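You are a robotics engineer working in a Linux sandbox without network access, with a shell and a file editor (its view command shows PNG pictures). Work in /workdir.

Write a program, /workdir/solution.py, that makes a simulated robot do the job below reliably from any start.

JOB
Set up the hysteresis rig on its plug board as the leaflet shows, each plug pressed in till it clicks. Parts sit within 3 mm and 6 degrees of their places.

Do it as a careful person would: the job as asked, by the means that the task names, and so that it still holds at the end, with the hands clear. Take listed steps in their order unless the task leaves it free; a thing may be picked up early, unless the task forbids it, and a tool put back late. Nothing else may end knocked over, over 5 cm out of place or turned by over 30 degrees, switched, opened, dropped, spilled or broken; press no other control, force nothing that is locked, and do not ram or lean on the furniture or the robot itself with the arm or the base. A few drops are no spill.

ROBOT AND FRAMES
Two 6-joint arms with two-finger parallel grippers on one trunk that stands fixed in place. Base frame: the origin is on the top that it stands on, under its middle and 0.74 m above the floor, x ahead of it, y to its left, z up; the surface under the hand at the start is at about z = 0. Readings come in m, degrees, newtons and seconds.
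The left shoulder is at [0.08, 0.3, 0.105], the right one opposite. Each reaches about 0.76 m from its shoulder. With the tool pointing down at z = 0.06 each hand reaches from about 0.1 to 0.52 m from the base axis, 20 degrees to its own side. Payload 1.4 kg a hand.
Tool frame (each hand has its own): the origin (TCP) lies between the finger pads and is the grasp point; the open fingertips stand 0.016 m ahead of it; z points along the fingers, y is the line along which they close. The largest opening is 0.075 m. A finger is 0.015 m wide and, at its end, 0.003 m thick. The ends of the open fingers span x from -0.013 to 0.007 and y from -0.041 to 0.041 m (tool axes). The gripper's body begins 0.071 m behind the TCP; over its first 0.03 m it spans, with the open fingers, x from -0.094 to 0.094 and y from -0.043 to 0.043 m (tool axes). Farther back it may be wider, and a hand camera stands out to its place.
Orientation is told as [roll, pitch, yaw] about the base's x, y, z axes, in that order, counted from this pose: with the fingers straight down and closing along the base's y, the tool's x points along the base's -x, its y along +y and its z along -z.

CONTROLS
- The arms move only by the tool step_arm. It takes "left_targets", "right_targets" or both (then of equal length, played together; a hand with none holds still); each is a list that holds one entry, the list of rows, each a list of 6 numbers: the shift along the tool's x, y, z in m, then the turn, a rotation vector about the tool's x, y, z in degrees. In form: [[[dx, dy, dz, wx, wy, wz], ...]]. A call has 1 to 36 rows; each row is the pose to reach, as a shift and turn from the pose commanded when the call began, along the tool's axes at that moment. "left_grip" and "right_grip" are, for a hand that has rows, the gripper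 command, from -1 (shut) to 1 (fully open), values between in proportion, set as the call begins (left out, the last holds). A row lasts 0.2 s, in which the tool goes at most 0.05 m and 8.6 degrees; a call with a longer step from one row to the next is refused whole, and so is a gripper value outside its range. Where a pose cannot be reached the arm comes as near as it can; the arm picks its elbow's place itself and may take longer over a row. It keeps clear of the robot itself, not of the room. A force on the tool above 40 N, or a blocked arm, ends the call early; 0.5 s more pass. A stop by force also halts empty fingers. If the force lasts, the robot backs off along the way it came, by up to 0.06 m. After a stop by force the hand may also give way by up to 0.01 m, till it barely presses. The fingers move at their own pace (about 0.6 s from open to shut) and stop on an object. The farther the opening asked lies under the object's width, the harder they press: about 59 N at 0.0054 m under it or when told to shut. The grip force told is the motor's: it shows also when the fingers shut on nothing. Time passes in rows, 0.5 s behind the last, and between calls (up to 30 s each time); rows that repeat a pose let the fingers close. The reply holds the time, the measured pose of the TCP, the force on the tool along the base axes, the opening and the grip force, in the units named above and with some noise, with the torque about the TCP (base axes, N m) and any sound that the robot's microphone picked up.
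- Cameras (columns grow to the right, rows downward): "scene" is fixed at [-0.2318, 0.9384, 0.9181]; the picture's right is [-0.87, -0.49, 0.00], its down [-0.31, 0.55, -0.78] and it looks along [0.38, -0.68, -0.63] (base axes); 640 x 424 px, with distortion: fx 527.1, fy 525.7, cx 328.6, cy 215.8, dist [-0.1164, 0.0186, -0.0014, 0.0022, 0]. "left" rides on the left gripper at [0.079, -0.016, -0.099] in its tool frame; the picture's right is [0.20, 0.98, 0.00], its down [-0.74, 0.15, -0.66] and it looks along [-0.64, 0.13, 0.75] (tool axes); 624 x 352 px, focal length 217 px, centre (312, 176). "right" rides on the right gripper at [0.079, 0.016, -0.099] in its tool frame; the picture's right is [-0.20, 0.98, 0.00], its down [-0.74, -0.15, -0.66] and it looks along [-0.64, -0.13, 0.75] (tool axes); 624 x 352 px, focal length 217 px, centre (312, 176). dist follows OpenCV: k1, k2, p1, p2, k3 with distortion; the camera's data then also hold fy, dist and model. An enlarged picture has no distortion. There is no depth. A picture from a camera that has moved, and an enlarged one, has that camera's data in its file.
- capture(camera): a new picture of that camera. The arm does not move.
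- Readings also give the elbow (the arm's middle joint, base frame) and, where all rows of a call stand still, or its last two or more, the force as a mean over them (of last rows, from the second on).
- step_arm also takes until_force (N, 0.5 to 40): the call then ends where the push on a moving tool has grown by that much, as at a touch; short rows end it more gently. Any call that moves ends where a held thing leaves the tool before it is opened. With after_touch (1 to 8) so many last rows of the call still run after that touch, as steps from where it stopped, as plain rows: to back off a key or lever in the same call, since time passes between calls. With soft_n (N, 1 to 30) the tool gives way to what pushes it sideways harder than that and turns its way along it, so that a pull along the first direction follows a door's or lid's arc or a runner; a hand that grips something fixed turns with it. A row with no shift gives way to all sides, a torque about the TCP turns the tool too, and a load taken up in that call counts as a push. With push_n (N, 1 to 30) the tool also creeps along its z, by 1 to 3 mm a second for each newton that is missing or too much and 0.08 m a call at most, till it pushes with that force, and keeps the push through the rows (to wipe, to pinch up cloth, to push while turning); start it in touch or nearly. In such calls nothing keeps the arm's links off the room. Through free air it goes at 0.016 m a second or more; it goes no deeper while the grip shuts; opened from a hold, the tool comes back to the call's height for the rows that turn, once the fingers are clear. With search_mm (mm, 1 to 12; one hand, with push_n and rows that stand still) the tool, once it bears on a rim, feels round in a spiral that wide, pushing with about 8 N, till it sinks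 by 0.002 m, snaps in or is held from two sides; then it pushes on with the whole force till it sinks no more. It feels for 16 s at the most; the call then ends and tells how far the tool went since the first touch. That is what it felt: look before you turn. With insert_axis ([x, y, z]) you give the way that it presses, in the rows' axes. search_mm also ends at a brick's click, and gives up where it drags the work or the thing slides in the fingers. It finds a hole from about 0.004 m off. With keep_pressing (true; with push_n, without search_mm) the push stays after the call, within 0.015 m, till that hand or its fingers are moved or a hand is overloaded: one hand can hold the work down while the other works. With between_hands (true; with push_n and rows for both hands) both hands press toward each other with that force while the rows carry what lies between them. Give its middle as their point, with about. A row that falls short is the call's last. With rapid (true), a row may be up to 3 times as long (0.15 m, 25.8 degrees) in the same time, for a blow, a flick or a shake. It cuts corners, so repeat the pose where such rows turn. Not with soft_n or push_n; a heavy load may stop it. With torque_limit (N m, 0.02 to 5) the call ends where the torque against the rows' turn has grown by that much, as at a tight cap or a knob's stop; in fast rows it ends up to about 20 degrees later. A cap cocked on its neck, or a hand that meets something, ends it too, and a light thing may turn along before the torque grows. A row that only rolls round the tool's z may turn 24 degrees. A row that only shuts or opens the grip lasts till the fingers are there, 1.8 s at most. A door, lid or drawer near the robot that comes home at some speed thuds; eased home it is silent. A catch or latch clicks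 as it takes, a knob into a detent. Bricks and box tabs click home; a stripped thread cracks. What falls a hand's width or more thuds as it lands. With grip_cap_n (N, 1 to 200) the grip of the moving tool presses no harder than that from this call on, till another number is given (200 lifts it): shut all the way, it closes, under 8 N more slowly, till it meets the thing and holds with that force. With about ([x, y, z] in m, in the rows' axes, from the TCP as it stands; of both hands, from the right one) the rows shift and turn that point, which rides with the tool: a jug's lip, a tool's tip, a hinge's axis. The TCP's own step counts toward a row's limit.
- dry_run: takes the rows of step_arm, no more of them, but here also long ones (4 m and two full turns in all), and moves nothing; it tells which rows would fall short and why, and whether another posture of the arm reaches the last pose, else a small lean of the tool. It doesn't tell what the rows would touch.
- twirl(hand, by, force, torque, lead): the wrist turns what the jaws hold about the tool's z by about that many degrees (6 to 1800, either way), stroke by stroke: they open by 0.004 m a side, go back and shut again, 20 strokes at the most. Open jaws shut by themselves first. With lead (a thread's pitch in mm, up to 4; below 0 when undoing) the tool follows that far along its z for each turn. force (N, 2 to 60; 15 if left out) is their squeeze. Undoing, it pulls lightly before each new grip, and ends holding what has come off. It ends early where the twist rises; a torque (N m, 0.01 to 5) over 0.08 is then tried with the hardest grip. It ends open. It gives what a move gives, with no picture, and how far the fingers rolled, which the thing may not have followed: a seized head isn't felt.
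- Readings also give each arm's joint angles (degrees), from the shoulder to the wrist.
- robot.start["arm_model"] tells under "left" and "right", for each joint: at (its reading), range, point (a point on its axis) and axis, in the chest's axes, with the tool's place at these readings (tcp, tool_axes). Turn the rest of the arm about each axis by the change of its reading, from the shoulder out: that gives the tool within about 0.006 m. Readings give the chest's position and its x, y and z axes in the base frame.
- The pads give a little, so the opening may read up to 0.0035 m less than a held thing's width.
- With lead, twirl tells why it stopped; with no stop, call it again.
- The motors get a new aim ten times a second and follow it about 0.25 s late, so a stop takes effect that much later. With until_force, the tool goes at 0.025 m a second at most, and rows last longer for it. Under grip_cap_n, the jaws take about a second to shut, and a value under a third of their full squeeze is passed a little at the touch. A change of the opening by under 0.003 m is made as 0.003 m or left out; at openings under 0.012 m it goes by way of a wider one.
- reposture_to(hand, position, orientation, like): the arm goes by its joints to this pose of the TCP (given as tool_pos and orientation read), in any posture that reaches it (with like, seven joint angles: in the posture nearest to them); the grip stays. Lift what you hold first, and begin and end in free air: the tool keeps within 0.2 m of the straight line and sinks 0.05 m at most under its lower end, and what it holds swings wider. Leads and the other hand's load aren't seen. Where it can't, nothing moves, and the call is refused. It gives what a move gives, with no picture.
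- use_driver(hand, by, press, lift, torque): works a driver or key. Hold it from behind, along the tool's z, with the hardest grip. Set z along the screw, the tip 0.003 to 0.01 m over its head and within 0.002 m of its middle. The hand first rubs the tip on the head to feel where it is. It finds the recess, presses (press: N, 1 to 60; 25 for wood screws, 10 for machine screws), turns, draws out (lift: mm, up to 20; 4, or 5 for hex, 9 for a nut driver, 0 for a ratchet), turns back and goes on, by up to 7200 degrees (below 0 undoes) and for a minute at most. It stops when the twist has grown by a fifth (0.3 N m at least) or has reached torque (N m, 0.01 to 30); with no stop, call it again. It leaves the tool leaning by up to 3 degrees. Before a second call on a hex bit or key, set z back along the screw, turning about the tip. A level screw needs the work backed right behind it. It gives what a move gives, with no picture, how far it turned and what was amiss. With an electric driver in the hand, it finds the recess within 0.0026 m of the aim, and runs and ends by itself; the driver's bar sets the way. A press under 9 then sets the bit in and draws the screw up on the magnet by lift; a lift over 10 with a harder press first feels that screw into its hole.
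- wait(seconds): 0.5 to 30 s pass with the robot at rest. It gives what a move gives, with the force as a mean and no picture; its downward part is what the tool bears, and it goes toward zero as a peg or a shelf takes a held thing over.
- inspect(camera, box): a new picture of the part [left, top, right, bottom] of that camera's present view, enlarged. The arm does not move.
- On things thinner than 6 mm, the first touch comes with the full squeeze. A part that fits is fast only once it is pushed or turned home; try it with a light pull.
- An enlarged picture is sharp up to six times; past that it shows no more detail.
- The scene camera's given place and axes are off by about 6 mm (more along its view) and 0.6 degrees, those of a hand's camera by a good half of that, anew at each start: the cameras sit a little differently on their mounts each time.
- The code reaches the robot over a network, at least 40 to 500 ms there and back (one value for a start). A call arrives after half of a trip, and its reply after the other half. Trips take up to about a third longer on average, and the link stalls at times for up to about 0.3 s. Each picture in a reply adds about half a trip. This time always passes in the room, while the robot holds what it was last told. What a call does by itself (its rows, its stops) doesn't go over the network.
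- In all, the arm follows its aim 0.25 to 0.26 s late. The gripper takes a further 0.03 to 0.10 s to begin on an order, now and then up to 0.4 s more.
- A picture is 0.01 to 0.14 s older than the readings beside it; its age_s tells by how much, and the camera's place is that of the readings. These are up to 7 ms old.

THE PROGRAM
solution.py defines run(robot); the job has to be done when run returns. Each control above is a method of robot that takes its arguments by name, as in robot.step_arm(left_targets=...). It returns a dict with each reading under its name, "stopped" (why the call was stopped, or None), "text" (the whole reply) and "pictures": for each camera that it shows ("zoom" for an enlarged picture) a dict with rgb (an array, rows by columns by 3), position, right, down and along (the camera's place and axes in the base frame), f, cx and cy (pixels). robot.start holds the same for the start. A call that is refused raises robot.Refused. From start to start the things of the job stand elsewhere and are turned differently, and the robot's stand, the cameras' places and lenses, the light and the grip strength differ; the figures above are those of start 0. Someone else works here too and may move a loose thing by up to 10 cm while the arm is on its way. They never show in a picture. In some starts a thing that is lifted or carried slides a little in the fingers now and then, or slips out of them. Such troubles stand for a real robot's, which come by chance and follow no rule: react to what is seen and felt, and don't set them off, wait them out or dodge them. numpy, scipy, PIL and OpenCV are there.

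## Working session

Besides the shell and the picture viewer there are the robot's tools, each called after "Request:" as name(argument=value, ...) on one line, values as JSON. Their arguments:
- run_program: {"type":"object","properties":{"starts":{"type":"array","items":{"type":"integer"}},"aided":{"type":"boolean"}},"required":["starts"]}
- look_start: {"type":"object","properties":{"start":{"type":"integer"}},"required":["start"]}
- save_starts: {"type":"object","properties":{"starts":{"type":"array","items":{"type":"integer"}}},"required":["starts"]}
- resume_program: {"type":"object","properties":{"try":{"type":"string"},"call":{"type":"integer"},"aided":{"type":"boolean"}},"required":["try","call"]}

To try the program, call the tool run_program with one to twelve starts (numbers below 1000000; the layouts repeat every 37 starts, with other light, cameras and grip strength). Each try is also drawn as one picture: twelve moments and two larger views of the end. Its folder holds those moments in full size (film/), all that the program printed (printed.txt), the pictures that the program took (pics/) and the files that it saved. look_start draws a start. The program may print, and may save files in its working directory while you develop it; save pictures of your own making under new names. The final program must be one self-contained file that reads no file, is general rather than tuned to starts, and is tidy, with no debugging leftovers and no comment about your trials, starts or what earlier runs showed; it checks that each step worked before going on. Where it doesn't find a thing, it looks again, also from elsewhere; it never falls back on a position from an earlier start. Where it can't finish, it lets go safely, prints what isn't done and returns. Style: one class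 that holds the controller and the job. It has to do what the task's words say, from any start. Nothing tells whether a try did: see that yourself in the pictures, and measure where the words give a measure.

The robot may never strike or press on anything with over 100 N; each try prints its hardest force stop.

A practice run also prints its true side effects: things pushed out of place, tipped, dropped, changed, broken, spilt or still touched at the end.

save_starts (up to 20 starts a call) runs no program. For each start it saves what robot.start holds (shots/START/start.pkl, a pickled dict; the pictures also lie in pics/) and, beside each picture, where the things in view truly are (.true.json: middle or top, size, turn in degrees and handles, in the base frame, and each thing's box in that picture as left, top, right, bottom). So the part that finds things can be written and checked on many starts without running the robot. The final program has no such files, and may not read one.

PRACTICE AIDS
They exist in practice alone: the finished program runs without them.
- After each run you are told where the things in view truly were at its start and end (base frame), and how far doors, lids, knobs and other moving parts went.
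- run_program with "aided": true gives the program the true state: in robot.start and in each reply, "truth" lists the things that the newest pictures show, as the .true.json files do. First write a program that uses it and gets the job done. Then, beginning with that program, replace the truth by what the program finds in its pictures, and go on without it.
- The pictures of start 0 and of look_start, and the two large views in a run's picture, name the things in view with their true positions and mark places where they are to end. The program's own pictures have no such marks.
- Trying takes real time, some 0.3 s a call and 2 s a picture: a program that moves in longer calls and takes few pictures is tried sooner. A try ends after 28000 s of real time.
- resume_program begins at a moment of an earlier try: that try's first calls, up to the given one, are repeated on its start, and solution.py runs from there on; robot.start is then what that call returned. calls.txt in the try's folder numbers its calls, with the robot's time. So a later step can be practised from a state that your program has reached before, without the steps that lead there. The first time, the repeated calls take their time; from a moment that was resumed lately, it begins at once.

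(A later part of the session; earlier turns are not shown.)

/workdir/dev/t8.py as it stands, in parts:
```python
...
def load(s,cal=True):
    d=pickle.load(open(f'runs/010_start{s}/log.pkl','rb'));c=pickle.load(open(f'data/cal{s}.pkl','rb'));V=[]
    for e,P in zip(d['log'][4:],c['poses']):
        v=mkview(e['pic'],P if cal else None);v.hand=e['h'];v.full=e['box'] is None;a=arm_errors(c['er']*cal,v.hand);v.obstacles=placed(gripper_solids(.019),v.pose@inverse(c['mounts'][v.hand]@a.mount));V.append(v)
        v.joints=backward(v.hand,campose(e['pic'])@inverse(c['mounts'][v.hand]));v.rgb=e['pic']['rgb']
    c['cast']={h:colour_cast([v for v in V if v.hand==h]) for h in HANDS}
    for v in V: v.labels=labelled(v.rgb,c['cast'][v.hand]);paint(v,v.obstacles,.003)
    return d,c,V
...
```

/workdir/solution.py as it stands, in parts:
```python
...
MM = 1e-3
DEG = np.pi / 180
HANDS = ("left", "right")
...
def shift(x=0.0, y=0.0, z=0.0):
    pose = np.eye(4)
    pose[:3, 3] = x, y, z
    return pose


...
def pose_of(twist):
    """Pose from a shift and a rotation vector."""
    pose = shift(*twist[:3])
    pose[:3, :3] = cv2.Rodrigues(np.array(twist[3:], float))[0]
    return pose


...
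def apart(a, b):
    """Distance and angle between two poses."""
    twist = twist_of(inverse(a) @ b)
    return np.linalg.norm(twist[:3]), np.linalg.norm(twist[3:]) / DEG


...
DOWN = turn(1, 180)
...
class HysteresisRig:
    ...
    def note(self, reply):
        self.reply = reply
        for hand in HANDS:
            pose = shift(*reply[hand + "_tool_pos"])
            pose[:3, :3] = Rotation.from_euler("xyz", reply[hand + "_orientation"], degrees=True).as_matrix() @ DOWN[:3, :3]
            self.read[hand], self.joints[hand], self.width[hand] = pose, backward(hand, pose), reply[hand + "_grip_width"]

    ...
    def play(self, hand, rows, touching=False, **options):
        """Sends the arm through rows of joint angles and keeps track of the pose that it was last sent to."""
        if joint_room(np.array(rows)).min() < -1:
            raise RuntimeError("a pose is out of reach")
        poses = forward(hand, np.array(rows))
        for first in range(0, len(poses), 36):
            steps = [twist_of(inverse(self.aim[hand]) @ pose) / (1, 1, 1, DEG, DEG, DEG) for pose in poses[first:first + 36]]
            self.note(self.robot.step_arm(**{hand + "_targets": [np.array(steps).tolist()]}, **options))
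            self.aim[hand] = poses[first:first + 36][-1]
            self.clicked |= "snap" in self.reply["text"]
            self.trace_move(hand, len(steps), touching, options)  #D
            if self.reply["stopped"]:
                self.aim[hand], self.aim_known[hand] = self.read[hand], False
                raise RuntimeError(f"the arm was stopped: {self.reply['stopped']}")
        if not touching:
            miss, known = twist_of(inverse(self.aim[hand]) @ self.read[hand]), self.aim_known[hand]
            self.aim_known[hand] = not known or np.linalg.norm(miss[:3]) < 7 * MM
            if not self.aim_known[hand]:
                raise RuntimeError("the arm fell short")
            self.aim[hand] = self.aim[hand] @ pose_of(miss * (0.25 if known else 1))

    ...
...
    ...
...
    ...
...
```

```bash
        for reaches, prior in (((12, 7, 4, 2, 1), stiffness(8, 1.5)), ((5, 3, 2, 1), stiffness(4, 0.7))):
            slabs = learn(slabs, sum((sightings(name, pose, reaches, prior) for name, pose in slabs.items()), []))
        leaning = [shift(x=x) @ turn(2, -90) @ turn(0, 60) @ shift(y=0.1525) for x in np.arange(0.38, 0.6, 0.015)]
        slabs["leaflet"] = fit(wholes, SHAPES["leaflet"], *guesses("leaflet", leaning, [0], 1), stiffness(20, 2), (20, 12, 6, 3, 2)).pose
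        for name, pose in slabs.items():
            self.move_slab(name, pose)

    def move_slab(self, name, pose):
        """Notes a slab's new place; what is seated in it goes along."""
        for part in self.parts:
            if part.on == name:
                part.pose = pose @ inverse(self.slabs[name]) @ part.pose
        self.slabs[name] = pose

    def goals(self):
        return [goal for step in self.steps for goal in step]

    def locate_parts(self, views):
        """Finds the parts that are not yet in place, with nearer looks where one is doubtful or missing."""
        self.check_goals(views)
        known = [goal.part for goal in self.goals() if goal.part]
        former = [part for part in self.standing() if all(part is not other for other in known)]
        if self.held:
            self.held.part.pose = shift(z=1)
            known.append(self.held.part)
        for looks_left in (2, 1, 0):
            colours = colour_map(views, self.slabs, known)
            found = find_parts(views, colours, self.slabs, known, former, self.rng)
            for part in found:
                part.pose = part.pose if part.on else settled(part.kind, part.pose, self.slabs)
            self.parts = known + found
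            self.cloth = cloth_heights(colours, solids_of(self.slabs, self.parts))
            self.trace_parts()  #D
            known = known + [part for part in found if part.merit > SURE]
            former = [part for part in found if part.merit <= SURE]
            points = [middle_of(part) for part in former]
            for kind, count in PART_COUNTS.items():
                if sum(part.kind == kind for part in self.parts) < count:
                    points += spots(colours, kind, solids_of(self.slabs, self.parts))[:2]
            if not points or not looks_left:
                return
            for point in points[:4]:
                views = views + self.look_around(point, 3)

    def check_goals(self, views):
        """Takes back every goal whose part these views plainly do not show in its place."""
        for goal in self.goals():
            if goal.part:
                share, count = colour_share(views, SHAPES[goal.kind], goal.part.pose, solids_of(self.slabs, self.standing(goal.part)))
                self.trace("check", goal.kind, share=share, count=count)  #D
                if count > 12 and share < 0.3:
                    goal.part.on, goal.part = None, None

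    def sight_slab(self, view, name):
        """Where this view shows the board or the block; its noted place follows by half."""
        others = {other: pose for other, pose in self.slabs.items() if other != name}
        obstacles = solids_of(others, self.standing()) + self.load_solids(view.hand)
        pose = self.slabs[name]
        frame = shift(*self.tool(view.hand)[:2, 3], pose[2, 3])
        found = refit(view, SHAPES[name], pose, frame, (4, 4, 1.5), (0.5, 0.5, 1.2), obstacles, self.rng)
        self.trace_fit(view, name, pose, found, obstacles)  #D
        if found.score < 0.4 or found.count < 20:
            raise RuntimeError(f"the {name} is not where it was")
        step = twist_of(inverse(frame) @ found.pose @ inverse(pose) @ frame) * (0.5, 0.5, 0, 0, 0, 0.5)
        self.move_slab(name, frame @ pose_of(step) @ inverse(frame) @ pose)
        return found.pose

    def load_solids(self, hand):
        return placed(SHAPES[self.held.part.kind].solids, self.tool(hand) @ inverse(self.held.grasp)) if self.holds(hand) else []

    def sight(self, hand, part):
        """Where the hand, standing close before it, sees a part; also against the slab that it is seated in."""
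        shape = SHAPES[part.kind]
        view = self.look(hand, middle_of(part), 0.12 if part.on or part.kind not in SOCKETS else 0.09)
        change, spread = np.eye(4), ((3.5, 3.5, 1.5), (2.5, 2.5, 5))
        if part.on:
            change, spread = self.sight_slab(view, part.on) @ inverse(self.slabs[part.on]), ((0.7, 0.7, 2), (1.2, 1.2, 1.5))
        obstacles = placed(solids_of(self.slabs, self.standing(part)), change)
        frame = change @ shift(*part.pose[:3, 3] if part.on else middle_of(part))
        found = refit(view, shape, change @ part.pose, frame, *spread, obstacles, self.rng)
        self.trace_fit(view, part.kind, change @ part.pose, found, obstacles)  #D
        if found.score < 0.35 or colour_share([view], shape, found.pose, obstacles)[0] < 0.4:
            raise RuntimeError(f"the {NAMES[part.kind]} is not where it was")
        part.pose = inverse(change) @ found.pose
        return found.pose

    def sight_held(self, view):
        """Measures how the part lies in the fingers."""
        held, tool = self.held, self.tool(view.hand)
        shape, pose = SHAPES[held.part.kind], tool @ inverse(held.grasp)
        for millimetres, degrees in ((2, 3), (7, 15)):
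            found = refit(view, shape, pose, tool, (millimetres, 0.5, millimetres), (1, degrees, 1), [], self.rng)
            self.trace_fit(view, held.part.kind, pose, found, [], "held")  #D
            if found.score > 0.42 and colour_share([view], shape, found.pose, [])[0] > 0.4:
                held.grasp = inverse(found.pose) @ tool
                return
        raise RuntimeError(f"the {NAMES[held.part.kind]} does not show in the fingers")

    def look_at_held(self):
        hand, shape = self.held.hand, SHAPES[self.held.part.kind]
        self.sight_held(self.look(hand, carry(self.tool(hand) @ inverse(self.held.grasp), shape.middle[None])[0], 0.05 + 2 * shape.half.max()))

    # ------------------------------------------------------------ planning

    def places_for(self, part, goal, heights, count):
        """The goal in every way round, and so many places where the part could be set down on its way."""
        board = self.slabs["board"]
        turns = turn(2, np.arange(0, 360, 90 if part.kind in COILS else 180))
        places = [Record(pose=board @ goal.pose @ way, on="board", goal=goal, extra=0) for way in turns] if goal else []
        if count and goal and part.kind in SOCKETS:
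            places += [Record(pose=seat @ way, on=name, goal=None, extra=1 if name == "block" else 3)
                       for name, seat in plug_seats(self.slabs) for way in turns
                       if all(apart(seat, other.pose)[0] > 0.03 for other in self.standing(part))]
        if count:
            centre = self.tool(self.held.hand)[:3, 3] if self.held else middle_of(part)
            free = np.maximum(heights, widened(self.cloth, 0.02) * (widened(self.cloth, 0.02) > 0.021))
            rests = [pose for kind, pose in self.stations if kind == part.kind] + list(resting_places(part.kind, free, centre, count, self.rng))
            places += [Record(pose=pose, on=None, goal=None, extra=0.5) for pose in rests]
        return places

    def place_costs(self, maps, hand, kind, grasps, places, gap=FINGER_GAPS[1]):
        """The cost of each place with each grasp; sockets have to be in the camera's view, and failures are shunned."""
        poses, seated = np.array([place.pose for place in places]), np.array([place.on is not None for place in places])
        costs = handling_costs(maps, self.arms[hand], grasps, poses, np.where(seated, ENTRY[kind] + 0.018, 0.03), gap)
        dip = camera_dip(poses, grasps)
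        costs += np.where(seated[:, None], np.where(dip > 0.33, 5 * np.maximum(0.62 - dip, 0), np.inf), 0.8 * np.maximum(0.4 - dip, 0))
        for failed in (tool for own, tool in self.shunned if own == hand):
            for i in np.flatnonzero(np.linalg.norm(poses[:, :3, 3] - failed[:3, 3], axis=1) < 0.09):
                tools = inverse(failed) @ poses[i] @ grasps.tool
                costs[i] += 2 * (np.linalg.norm(tools[:, :3, 3], axis=1) < 0.02) * (np.trace(tools[:, :3, :3], axis1=1, axis2=2) > 2.85)
        return costs

    def maps(self, part):
        heights = self.heights(part)
        return heights, [widened(heights, MM)] + [widened(np.maximum(heights, self.cloth), margin) for margin in (3 * MM, 6 * MM)]

    def plan(self, part, goal, count):
        """The cheapest chain of transfers that takes a part to its goal: its cost and its first grasp."""
        heights, maps = self.maps(part)
        grasps, places = GRASPS[part.kind], self.places_for(part, goal, heights, count)
        costs = np.hstack([self.place_costs(maps, hand, part.kind, grasps, places) for hand in HANDS])
        arrived, holding = costs_to_go(costs, places)
        plan = Record(part=part, goal=goal, places=places, arrived=arrived, maps=maps)
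        if self.held:
            plan.cost = self.best_place(plan)[0]
            return plan
        roomy, tight = (np.hstack([self.place_costs(maps, hand, part.kind, grasps, [part], gap)[0] for hand in HANDS]) for gap in FINGER_GAPS[1:])
        totals = np.minimum(roomy, tight + 0.7) + holding
        hand, index = divmod(totals.argmin(), len(grasps.tool))
        plan.cost, plan.hand, plan.grasp, plan.width = totals.min(), HANDS[hand], grasps.tool[index], grasps.width[index]
        return plan

    def best_place(self, plan):
        """The cheapest of the plan's places for the part as it lies in the fingers, and its cost."""
        held = self.held
        grasp = Record(tool=held.grasp[None], width=np.array([held.width]), cost=np.zeros(1))
        roomy, tight = (self.place_costs([plan.maps[0] - sunk, *plan.maps[1:]], held.hand, held.part.kind, grasp, plan.places, gap)[:, 0]
                        for gap, sunk in zip(FINGER_GAPS[1:], (0, 1.5 * MM)))
        totals = np.minimum(roomy, tight + 0.7) + plan.arrived
        return totals.min(), plan.places[totals.argmin()]

    def best_plan(self, goals):
        """A plan for one of these goals; those farthest from the plug block's arm come first."""
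        for goal in sorted(goals, key=lambda goal: -np.linalg.norm((self.slabs["board"] @ goal.pose)[:3, 3] - arm_root("right"))):
            parts = [self.held.part] if self.held else [part for part in self.parts if all(part is not other.part for other in self.goals())]
            parts = [part for part in parts if part.kind == goal.kind]
            best = Record(cost=np.inf)
            for count, good_enough in ((0, 5), (400, 10), (1600, np.inf)):
                best = min([best] + [self.plan(part, goal, count) for part in parts], key=lambda plan: plan.cost)
                if best.cost < good_enough:
                    self.stations = [(goal.kind, place.pose) for place, cost in zip(best.places, best.arrived) if not place.on and cost < best.cost][-200:]
                    return best
        raise RuntimeError("no way to bring the " + " or the ".join(sorted({NAMES[goal.kind] for goal in goals})))

    def finger_gap(self, heights, hand, tool, width):
        """The widest gap beside a part that the fingers have room for."""
        return next((gap for gap in FINGER_GAPS if headroom(heights, carry(tool, gripper_points(hand, width + 2 * gap))) > 0), FINGER_GAPS[-1])

    # ------------------------------------------------------------ handling

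    def pick(self, plan):
        """Takes the part up; returns False if it lies so differently that a new plan is needed."""
        hand, part, grasp = plan.hand, plan.part, plan.grasp
        planned = part.pose @ grasp
        gap = self.finger_gap(plan.maps[1], hand, planned, plan.width)
        gap = max(gap, min(self.finger_gap(plan.maps[0], hand, planned, plan.width), FINGER_GAPS[1]))
        self.trace("pick", part.kind, hand=hand, cost=plan.cost, tool=planned, width=plan.width, gap=gap, on=part.on)  #D
        self.shunned.append((hand, planned))
        self.travel(hand, joints_for(self.arms[hand], planned @ shift(z=-BACK_OFF)), plan.width + 2 * gap)
        tool = self.sight(hand, part) @ grasp
        distance, angle = apart(planned, tool)
        if distance > 8 * MM or angle > 12:
            self.shunned.pop()
            return False
        self.way_out[hand] = tool @ shift(z=-BACK_OFF)
        self.line(hand, tool @ shift(z=-0.026))
        tool = self.sight(hand, part) @ grasp
        self.line(hand, tool @ shift(z=-0.022))
        self.line(hand, tool, 0.008, touching=True)
        if np.linalg.norm(self.read[hand][:3, 3] - self.aim[hand][:3, 3]) > 3.5 * MM:
            raise RuntimeError(f"the fingers do not get round the {NAMES[part.kind]}")
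        self.set_fingers(hand, 0)
        if abs(self.width[hand] + MM - plan.width) > 3.5 * MM:
            self.set_fingers(hand, min(plan.width, self.width[hand] + 0.02) + 2 * gap)
            raise RuntimeError(f"the fingers do not shut squarely on the {NAMES[part.kind]}")
        self.held = Record(hand=hand, part=part, grasp=grasp, width=plan.width, troubles=0)
        self.way_out[hand] = shift(z=ENTRY[part.kind] + 0.018 if part.on else 0.03) @ tool
        part.on = None
        self.leave(hand)
        self.look_at_held()
        self.shunned.pop()
        return True

    def bring(self, pose, pace=0.02, **options):
        """Moves the held part straight to a pose."""
        self.line(self.held.hand, pose @ self.held.grasp, pace, **options)

    def release(self, pose, on, heights):
        """Lets the part go where it is and draws the hand back."""
        held = self.held
        tool = pose @ held.grasp
        self.set_fingers(held.hand, held.width + 2 * self.finger_gap(heights, held.hand, self.tool(held.hand), held.width))
        self.held, self.way_out[held.hand] = None, tool @ shift(z=-BACK_OFF)
        self.leave(held.hand)
        return held.part

    def set_down(self, place, heights):
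        """Sets the held part down on flat ground."""
        hand, part, pose = self.held.hand, self.held.part, place.pose
        self.travel(hand, joints_for(self.arms[hand], shift(z=0.03) @ pose @ self.held.grasp))
        self.look_at_held()
        self.way_out[hand] = shift(z=0.03) @ pose @ self.held.grasp
        self.bring(shift(z=6 * MM) @ pose)
        for depth in (1.5 * MM, 3.5 * MM):
            self.bring(shift(z=-depth) @ pose, 0.004, touching=True)
            if self.lag(hand) > MM:
                break
        if self.lag(hand) > 6.5 * MM:
            raise RuntimeError(f"something is in the way of the {NAMES[part.kind]}")
        pose = shift(z=self.lag(hand) - depth) @ pose
        self.bring(pose, touching=True)
        part.pose = place.pose
        self.release(pose, None, heights)

    def sight_target(self, place, seat):
        """Where the hand sees the held part's seat; the part is measured in the same view."""
        hand, kind = self.held.hand, self.held.part.kind
        point = (self.slabs[place.on] @ seat @ shift(z=ENTRY[kind] / 2))[:3, 3]
        view = self.look(hand, point, 0.11 if kind in SOCKETS else 0.16)
        self.sight_held(view)
        slab = self.sight_slab(view, place.on)
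        if kind in SOCKETS or kind == "core":
            return slab @ seat
        core = next(part for part in self.parts if part.kind == "core")
        change = slab @ inverse(self.slabs["board"])
        obstacles = placed(solids_of(self.slabs, self.standing(core)), change) + self.load_solids(hand)
        found = refit(view, SHAPES["core"], slab @ CORE_SEAT, slab @ CORE_SEAT, (0.6, 0.6, 0.2), (0.5, 0.15, 0.6), obstacles, self.rng)
        self.trace_fit(view, "core", slab @ CORE_SEAT, found, obstacles)  #D
        return (found.pose @ inverse(CORE_SEAT) if found.score > 0.4 else slab) @ seat

    def line_up(self, place, seat):
        """Hovers with the part just over its seat till two looks agree; returns the seat as the hand sees it."""
        hand, hover = self.held.hand, shift(z=ENTRY[self.held.part.kind] + 4 * MM)
        target = self.sight_target(place, seat)
        for _ in range(4):
            before = target @ self.held.grasp
            self.ease_to(hand, target @ hover @ self.held.grasp)
            target = self.sight_target(place, seat)
            distance, angle = apart(before, target @ self.held.grasp)
            self.trace("line up", distance=distance / MM, angle=angle)  #D
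            if distance < 1.2 * MM and angle < 1.5:
                break
        self.ease_to(hand, target @ hover @ self.held.grasp)
        return target

    def feel_in(self, target):
        """Lowers the part into its seat all but the last bit, circling where it is held up; returns where it went in."""
        hand, kind = self.held.hand, self.held.part.kind
        left = 3 * MM if kind in SOCKETS else 2 * MM
        height, radii = max(ENTRY[kind] - 6 * MM, left), [1.5 * MM, 2.5 * MM, 3.5 * MM]
        self.bring(target @ shift(z=height), 0.004, touching=True)
        while True:
            self.trace("feel", height=height / MM, lag=self.lag(hand) / MM)  #D
            if self.lag(hand) < 1.8 * MM:
                if height <= left:
                    return target
                aside = (self.read[hand] - self.aim[hand])[:2, 3]
                target, height = shift(*0.6 * aside) @ target, max(height - 9 * MM, left)
                self.bring(target @ shift(z=height), 0.005, touching=True)
            elif radii:
                radius = radii.pop(0)
                ring = [shift(radius * np.cos(a), radius * np.sin(a), height) @ turn(2, 0.6 * radius / MM * np.sin(2 * a + 1))
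                        for a in np.arange(11) * np.pi / 5] + [shift(z=height)] * 2
                self.play(hand, joints_for(self.arms[hand], target @ np.array(ring) @ self.held.grasp), touching=True)
            else:
                return None

    def press(self, target):
        """Presses a plug home, harder and harder, till it clicks."""
        hand = self.held.hand
        for depth in (4, 9, 13, 17, 20, 23, 26):
            if self.clicked or self.reply[hand + "_force"][2] > 33:
                break
            self.bring(target @ shift(z=-depth * MM), 0.003, touching=True)
        self.trace("press", depth=depth, clicked=self.clicked, force=self.reply[hand + "_force"], lag=self.lag(hand) / MM)  #D

    def insert(self, place, heights):
        """Puts the held part into a socket, into the cradle or onto the core."""
        hand, part = self.held.hand, self.held.part
        seat, above = inverse(self.slabs[place.on]) @ place.pose, shift(z=ENTRY[part.kind] + 0.018)
        self.shunned.append((hand, place.pose @ self.held.grasp))
        self.travel(hand, joints_for(self.arms[hand], place.pose @ above @ self.held.grasp))
        self.way_out[hand], self.clicked = place.pose @ above @ self.held.grasp, False
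        for _ in range(4):
            hovering = self.line_up(place, seat)
            target = self.feel_in(hovering)
            if target is not None:
                break
            self.bring(hovering @ above @ shift(z=-8 * MM))
        else:
            raise RuntimeError(f"the {NAMES[part.kind]} does not go in")
        if part.kind not in SOCKETS or place.on == "block":
            self.bring(target @ shift(z=-1.5 * MM), 0.003, touching=True)
        elif place.goal:
            self.press(target)
            self.bring(target, 0.008, touching=True)
        part.pose, part.on = self.slabs[place.on] @ seat, place.on
        self.release(target, place.on, heights)
        self.sight(hand, part)
        miss = inverse(self.slabs[place.on] @ seat) @ part.pose
        distance, angle = apart(np.eye(4), miss)
        self.trace("placed", part.kind, on=place.on, goal=place.goal is not None, clicked=self.clicked, miss=twist_of(miss) / (MM, MM, MM, DEG, DEG, DEG))  #D
        if place.goal and (self.clicked or (miss[2, 3] < 0.8 * MM if part.kind in SOCKETS else distance < 2.5 * MM and angle < 5)):
            place.goal.part = part
        if place.goal is None or place.goal.part:
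            self.shunned.pop()

    def transfer(self, goals):
        """Brings a part to one of these goals, or one station nearer to it."""
        if self.held and (self.held.troubles > 1 or all(goal.kind != self.held.part.kind for goal in goals)):
            self.put_away()
            raise RuntimeError("a part had to be put aside")
        plan = self.best_plan(goals)
        if not self.held and not self.pick(plan):
            return
        cost, place = self.best_place(plan)
        if cost > plan.cost:
            plan = self.best_plan([plan.goal])
            cost, place = self.best_place(plan)
        self.trace("place", plan.part.kind, cost=cost, on=place.on, goal=place.goal is not None, pose=place.pose, tool=place.pose @ self.held.grasp)  #D
        (self.insert if place.on else self.set_down)(place, plan.maps[1])

    def put_away(self):
        """Sets the held part down on free ground by feel, however it lies in the fingers."""
        hand, part = self.held.hand, self.held.part
        heights, maps = self.maps(part)
        places = self.places_for(part, None, heights, 1500)
        cost, place = self.best_place(Record(places=places, arrived=np.zeros(len(places)), maps=maps))
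        pose = place.pose if cost < np.inf else self.held.origin
        self.travel(hand, joints_for(self.arms[hand], shift(z=0.03) @ pose @ self.held.grasp))
        for height in np.arange(0.021, -0.01, -0.003):
            self.bring(shift(z=height) @ pose, touching=True)
            if self.lag(hand) > 2 * MM:
                break
        part.pose = pose
        self.release(shift(z=height + self.lag(hand)) @ pose, None, maps[0])

    # ------------------------------------------------------------ the job

    def recover(self):
        """Gets both hands out of where they are, and notes whether the part is still held."""
        if self.held:
            self.held.troubles += 1
            self.set_fingers(self.held.hand, 0)
            if self.width[self.held.hand] < 0.006:
                self.parts = self.standing()
                self.held = None
        for hand in HANDS:
            self.leave(hand)

    def work(self):
        troubles, surveyed = 0, False
        for _ in range(MOST_TRANSFERS):
            try:
                if not surveyed:
                    self.recover()
                    self.survey()
                    surveyed = True
                step = next((step for step in self.steps if not all(goal.part for goal in step)), None)
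                if step:
                    self.transfer([goal for goal in step if not goal.part])
                    continue
                self.check_goals(self.look_around((self.slabs["board"] @ shift(z=0.05))[:3, 3], 3, 0.3))
                if all(goal.part for goal in self.goals()):
                    break
                raise RuntimeError("a part has left its place")
            except (RuntimeError, self.robot.Refused) as trouble:
                print("Looking again:", trouble)
                self.trace("TROUBLE", str(trouble))  #D
                troubles, surveyed = troubles + 1, False
                if troubles >= MOST_TROUBLES:
                    break
        self.finish()

    def finish(self):
        """Lets go of what is held, takes the hands clear and tells what is not done."""
        for action in (self.recover, lambda: self.held and self.put_away(), *(lambda hand=hand: self.park(hand) for hand in HANDS)):
            try:
                action()
            except (RuntimeError, self.robot.Refused) as trouble:
                print("While taking the hands clear:", trouble)
        undone = [NAMES[goal.kind] for goal in self.goals() if not goal.part]
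        print("Not in place: " + ", ".join(undone) if undone else "The hysteresis rig is set up.")


def run(robot):
    HysteresisRig(robot).work()
E
sed -i 's/width=plan.width, troubles=0)/width=plan.width, origin=part.pose, troubles=0)/; s/self.release(pose, None, heights)/self.release(pose, heights)/; s/self.release(target, place.on, heights)/self.release(target, heights)/; s/@ pose, None, maps\[0\])/@ pose, maps[0])/; s/def release(self, pose, on, heights)/def release(self, pose, heights)/; /^        return held.part$/d' src/g_rig.py
cat > dev/dbg.py <<'E'


import pickle, time, traceback
np.set_printoptions(suppress=True, linewidth=200, precision=1)
def dd(A, B): return np.r_[(B[:3,3]-A[:3,3])*1000, Rotation.from_matrix(B[:3,:3]@A[:3,:3].T).as_rotvec()/DEG]
def fmt(v):
    if isinstance(v, np.ndarray) and v.shape == (4, 4): return f"{(v[:3,3]*1000).round().astype(int)} z{v[:3,2]} x{v[:3,0]}"
    if isinstance(v, (float, np.floating)): return f"{v:.3g}"
    if isinstance(v, list): return str(np.array(v))
    return str(v)
class Debug(HysteresisRig):
    def __init__(self, robot):
        self.out = open('trace.txt', 'w'); self.views = []; self.states = []
        super().__init__(robot)
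    def trace(self, *tags, **values):
        print(f"{self.reply['time']:.0f}", *tags, *(f"{k}={fmt(v)}" for k, v in values.items()), file=self.out, flush=True)
        if tags[0] in ('pick', 'place', 'TROUBLE'): self.snapshot(tags[0])
        if tags[0] == 'TROUBLE' and (STOP_AT and sum(s['tag'] == 'TROUBLE' for s in self.states) >= STOP_AT): raise KeyboardInterrupt
    def snapshot(self, tag):
        self.states.append(dict(tag=tag, time=self.reply['time'], views=len(self.views), errors=self.errors, slabs=dict(self.slabs), mounts=self.mounts, cast=self.cast, joints=dict(self.joints), width=dict(self.width),
            parts=[dict(kind=p.kind, pose=p.pose, on=p.on, merit=p.merit, goal=next((i for i, g in enumerate(self.goals()) if g.part is p), None), held=bool(self.held and self.held.part is p)) for p in self.parts],
            held=self.held and {k: v for k, v in vars(self.held).items() if k != 'part'}, cloth=cv2.imencode('.png', (self.cloth*1000).astype('u1'))[1], shunned=list(self.shunned)))
    def trace_move(self, hand, rows, touching, options):
        r = self.reply; extra = ' | '.join(l for l in r['text'].split('\n') if l and not l.startswith(('left_', 'right_', 'chest', 'time')))
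        self.trace('  move', hand[0], rows, 'T'*touching, dd(self.aim[hand], self.read[hand]), 'F', np.array(r[hand+'_force']), f"w{self.width[hand]*1000:.1f}", r['stopped'] or '', extra[:200])
    def trace_view(self, view):
        view.index = len(self.views)
        self.views.append(dict(hand=view.hand, joints=view.joints, f=view.f, centre=view.centre, pose=view.pose, whole=view.whole, width=self.width[view.hand], tool=self.tool(view.hand), fits=[], time=self.reply['time'], state=len(self.states)))
    def trace_fit(self, view, kind, pose, found, obstacles, tag=''):
        self.views[view.index]['fits'].append(dict(kind=kind, before=pose, pose=found.pose, score=found.score, tag=tag, obstacles=[s.corners.astype('f4') for s in obstacles]))
        m = shift(*SHAPES[kind].middle) if kind in NAMES else inverse(pose) @ shift(*self.tool(view.hand)[:2, 3], pose[2, 3])
        self.trace(' fit', view.index, tag, kind, f"{found.score:.2f} n{found.count:.0f} c{colour_share([view], SHAPES[kind], found.pose, obstacles)[0]:.2f}", dd(pose @ m, found.pose @ m))
    def trace_parts(self):
        self.trace('parts', *(f"{p.kind}{'^'*bool(p.on)}:{p.merit:.2f}{(middle_of(p)*1000).round().astype(int)}" for p in self.parts)); self.snapshot('parts')
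STOP_AT = 4
def run(robot):
    rig = Debug(robot)
    try: rig.work()
    except KeyboardInterrupt: print('stopped for debugging')
    except Exception: traceback.print_exc(limit=-4); print(traceback.format_exc(), file=rig.out)
    finally:
        rig.snapshot('end'); rig.out.close(); pickle.dump(dict(views=rig.views, states=rig.states), open('log.pkl', 'wb'))
        print('done', sum(bool(g.part) for g in rig.goals()), 'cpu', round(time.process_time()))
E
cat > dev/build.sh <<'E'
#!/bin/bash
# usage: build.sh debug [STOP_AT] | final | files...
cd /workdir
if [ "$1" = debug ]; then cat src/[a-g]_*.py dev/dbg.py | sed "s/^STOP_AT = .*/STOP_AT = ${2:-4}/" > solution.py
elif [ "$1" = final ]; then cat src/[a-g]_*.py | sed '/#D$/d' > solution.py
else cat "$@" > solution.py; fi
python -c "import ast;ast.parse(open('solution.py').read())"; python -m pyflakes solution.py 2>/dev/null | head
E
bash dev/build.sh debug 2; time python -c "import solution"
```

```text
real	0m3.049s
user	0m2.675s
sys	0m0.188s
```

```bash
cd /workdir; export OMP_NUM_THREADS=1; cat > dev/fake.py <<'E'
# kinematic dry run: survey pictures replayed from run 010, no vision afterwards
import sys,os
os.makedirs('/tmp/fake'+sys.argv[1],exist_ok=True);os.chdir('/tmp/fake'+sys.argv[1])
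exec(compile(open('/workdir/solution.py').read(),'/workdir/solution.py','exec'))
class Robot:
    class Refused(Exception): pass
    def __init__(s,n):
        d=pickle.load(open(f'/workdir/runs/010_start{n}/log.pkl','rb'));s.start=d['start'];s.log=d['log'][4:];s.t=0;s.w=dict.fromkeys(HANDS,.075);s.T={}
        for h in HANDS:
            T=shift(*s.start[h+'_tool_pos']);T[:3,:3]=Rotation.from_euler('xyz',s.start[h+'_orientation'],degrees=True).as_matrix()@DOWN[:3,:3];s.T[h]=T
    def reply(s,T=None,**k):
        r=dict(time=s.t,stopped=None,text='snap',**k)
        for h in HANDS:
            P=(T or {}).get(h,s.T[h]);r.update({h+'_tool_pos':P[:3,3],h+'_orientation':Rotation.from_matrix(P[:3,:3]@DOWN[:3,:3].T).as_euler('xyz',degrees=True),h+'_grip_width':s.w[h],h+'_force':[0,0,0]})
        return r
    def step_arm(s,**k):
        for h in HANDS:
            if h+'_targets' in k:
                P=[s.T[h]]+[s.T[h]@pose_of(np.array(r)*[1,1,1,DEG,DEG,DEG]) for r in k[h+'_targets'][0]]
                for a,b in zip(P,P[1:]):
                    d=apart(a,b)
                    if d[0]>.05 or d[1]>8.6: raise Robot.Refused(f'step {d}')
                s.T[h]=P[-1];s.t+=.2*len(P)+.5
                if h+'_grip' in k: s.w[h]=(k[h+'_grip']+1)*.0375 or rig.lastw
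        return s.reply()
    def inspect(s,camera,box=None):
        e=s.log.pop(0) if s.log else s.e;s.e=e;return s.reply({e['h']:e['T']} if s.log else None,pictures={'zoom':e['pic'],camera:e['pic']})
    capture=inspect
class Fake(Debug):
    def sight(s,hand,part): return part.pose
    def look_at_held(s): pass
    def sight_target(s,place,seat): return s.slabs[place.on]@seat
    def check_goals(s,v): pass
    def pick(s,plan): s.lastw=plan.width-MM;return super().pick(plan)
    def look_around(s,*a): super().look_around(*a);return []
    def follow(s,hand,w,*a,**k):
        if len(w)==3: s.trace('VIA')
        super().follow(hand,w,*a,**k)
rig=Fake(Robot(int(sys.argv[1])));t0=time.time();rig.work();print(sys.argv[1],'cpu',round(time.time()-t0),'sim',rig.robot.t)
pickle.dump(rig.states,open('states.pkl','wb'))
E
(timeout 500 python dev/fake.py 1 > /tmp/a.txt 2>&1 &) ; timeout 500 python dev/fake.py 2 > /tmp/b.txt 2>&1; sleep 5; tail -15 /tmp/a.txt /tmp/b.txt
```

```text
tail: option used in invalid context -- 1
```

```bash
cat /tmp/a.txt /tmp/b.txt; grep -vE '^[0-9]+ +(move|line|feel|press)' /tmp/fake1/trace.txt | cut -c1-220 | head -40
```

```text
The hysteresis rig is set up.
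1 cpu 52 sim 544.9000000000002
The hysteresis rig is set up.
2 cpu 101 sim 615.8999999999992
69 parts white^:0.85[ 351 -444   34] link^:0.64[ 285 -444   33] link^:0.65[ 417 -392   34] yellow^:0.89[ 285 -392   33] link^:0.78[ 285 -340   33] core:0.72[444 117  41] yoke:0.65[242 180  18] red:0.62[361 265  28] blue:
69 pick link hand=right cost=2.37 tool=[ 282 -444   43] z[ 0.3  0.  -1. ] x[-1.   0.  -0.3] width=0.018 gap=0.007 on=block
69 VIA
79 place link cost=1.03 on=board goal=True pose=[411  -2  26] z[0. 0. 1.] x[-0.1  1.   0. ] tool=[408  -2  50] z[ 0.3  0.  -1. ] x[-1.  -0.1 -0.3]
79 VIA
93 placed link on=board goal=True clicked=True miss=[0. 0. 0. 0. 0. 0.]
93 pick link hand=right cost=2.3 tool=[ 417 -392   44] z[-0. -0. -1.] x[-0. -1.  0.] width=0.036 gap=0.007 on=block
103 place link cost=1 on=board goal=True pose=[ 422 -186   26] z[0. 0. 1.] x[ 0.1 -1.   0. ] tool=[ 422 -186   50] z[ 0. -0. -1.] x[-0.1  1.  -0. ]
103 VIA
119 placed link on=board goal=True clicked=True miss=[-0.  0.  0.  0.  0.  0.]
119 pick link hand=right cost=2.3 tool=[ 285 -340   44] z[-0. -0. -1.] x[-0. -1.  0.] width=0.036 gap=0.007 on=block
131 place link cost=1 on=board goal=True pose=[321 -40  26] z[0. 0. 1.] x[-0.1  1.   0. ] tool=[321 -40  50] z[-0.  0. -1.] x[ 0.1 -1.  -0. ]
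144 placed link on=board goal=True clicked=True miss=[0. 0. 0. 0. 0. 0.]
144 pick link hand=right cost=7.89 tool=[ 261 -527   23] z[ 0. -0. -1.] x[-0.3  1.  -0. ] width=0.036 gap=0.007 on=None
144 VIA
156 place link cost=5.99 on=None goal=False pose=[ 332 -112   35] z[ 0.2 -1.   0. ] x[-0.  0.  1.] tool=[ 334 -127   49] z[-0.  0. -1.] x[-0.2  1.   0. ]
156 VIA
168 pick link hand=right cost=4.49 tool=[ 336 -137   43] z[-0.1  0.8 -0.6] x[ 0.1 -0.6 -0.8] width=0.036 gap=0.0045 on=None
168 VIA
181 place link cost=1.21 on=board goal=True pose=[ 325 -100   26] z[0. 0. 1.] x[ 0.1 -1.   0. ] tool=[ 325 -108   51] z[-0.   0.6 -0.8] x[-0.   0.8  0.6]
181 VIA
197 placed link on=board goal=True clicked=True miss=[0. 0. 0. 0. 0. 0.]
197 pick link hand=right cost=9.35 tool=[ 501 -329   21] z[ 0.4 -0.  -0.9] x[-0.9  0.1 -0.4] width=0.036 gap=0.007 on=None
197 VIA
207 place link cost=7.02 on=None goal=False pose=[ 339 -156   35] z[ 0.3 -1.   0. ] x[ 0. -0. -1.] tool=[ 342 -165   47] z[ 0.1 -0.4 -0.9] x[-0.2  0.9 -0.4]
207 VIA
218 pick link hand=right cost=4.93 tool=[ 346 -179   45] z[-0.2  0.7 -0.7] x[ 0.2 -0.7 -0.7] width=0.036 gap=0.0045 on=None
218 VIA
231 place link cost=1.64 on=board goal=True pose=[ 329 -159   26] z[0. 0. 1.] x[-0.1  1.   0. ] tool=[ 329 -169   50] z[-0.   0.7 -0.7] x[-0.   0.7  0.7]
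231 VIA
247 placed link on=board goal=True clicked=True miss=[0. 0. 0. 0. 0. 0.]
247 pick white hand=right cost=2.59 tool=[ 348 -443   44] z[ 0.3 -0.  -1. ] x[-1.   0.  -0.3] width=0.018 gap=0.007 on=block
247 VIA
258 place white cost=1.24 on=board goal=True pose=[408  46  26] z[0. 0. 1.] x[-0.1  1.   0. ] tool=[405  46  50] z[ 0.3  0.  -1. ] x[-1.  -0.1 -0.3]
258 VIA
272 placed white on=board goal=True clicked=True miss=[0. 0. 0. 0. 0. 0.]
272 pick yellow hand=right cost=2.32 tool=[ 285 -391   44] z[ 0.  -0.1 -1. ] x[ 0.   1.  -0.1] width=0.036 gap=0.007 on=block
282 place yellow cost=1.01 on=board goal=True pose=[317  20  26] z[0. 0. 1.] x[ 0.1 -1.   0. ] tool=[317  19  50] z[-0.   0.1 -1. ] x[ 0.1 -1.  -0.1]
282 VIA
299 placed yellow on=board goal=True clicked=True miss=[0. 0. 0. 0. 0. 0.]
```

```bash
cd /workdir && ls && wc -l src/* dev/dbg.py && cat dev/build.sh
```

```text
data
dev
old
pics
runs
shots
solution.py
src
start0
viz
   142 src/a_geom.py
   206 src/b_shapes.py
   223 src/c_vision.py
    61 src/d_calib.py
   269 src/e_find.py
   218 src/f_plan.py
   679 src/g_rig.py
    43 dev/dbg.py
  1841 total
#!/bin/bash
# usage: build.sh debug [STOP_AT] | final | files...
cd /workdir
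if [ "$1" = debug ]; then cat src/[a-g]_*.py dev/dbg.py | sed "s/^STOP_AT = .*/STOP_AT = ${2:-4}/" > solution.py
elif [ "$1" = final ]; then cat src/[a-g]_*.py | sed '/#D$/d' > solution.py
else cat "$@" > solution.py; fi
python -c "import ast;ast.parse(open('solution.py').read())"; python -m pyflakes solution.py 2>/dev/null | head
```

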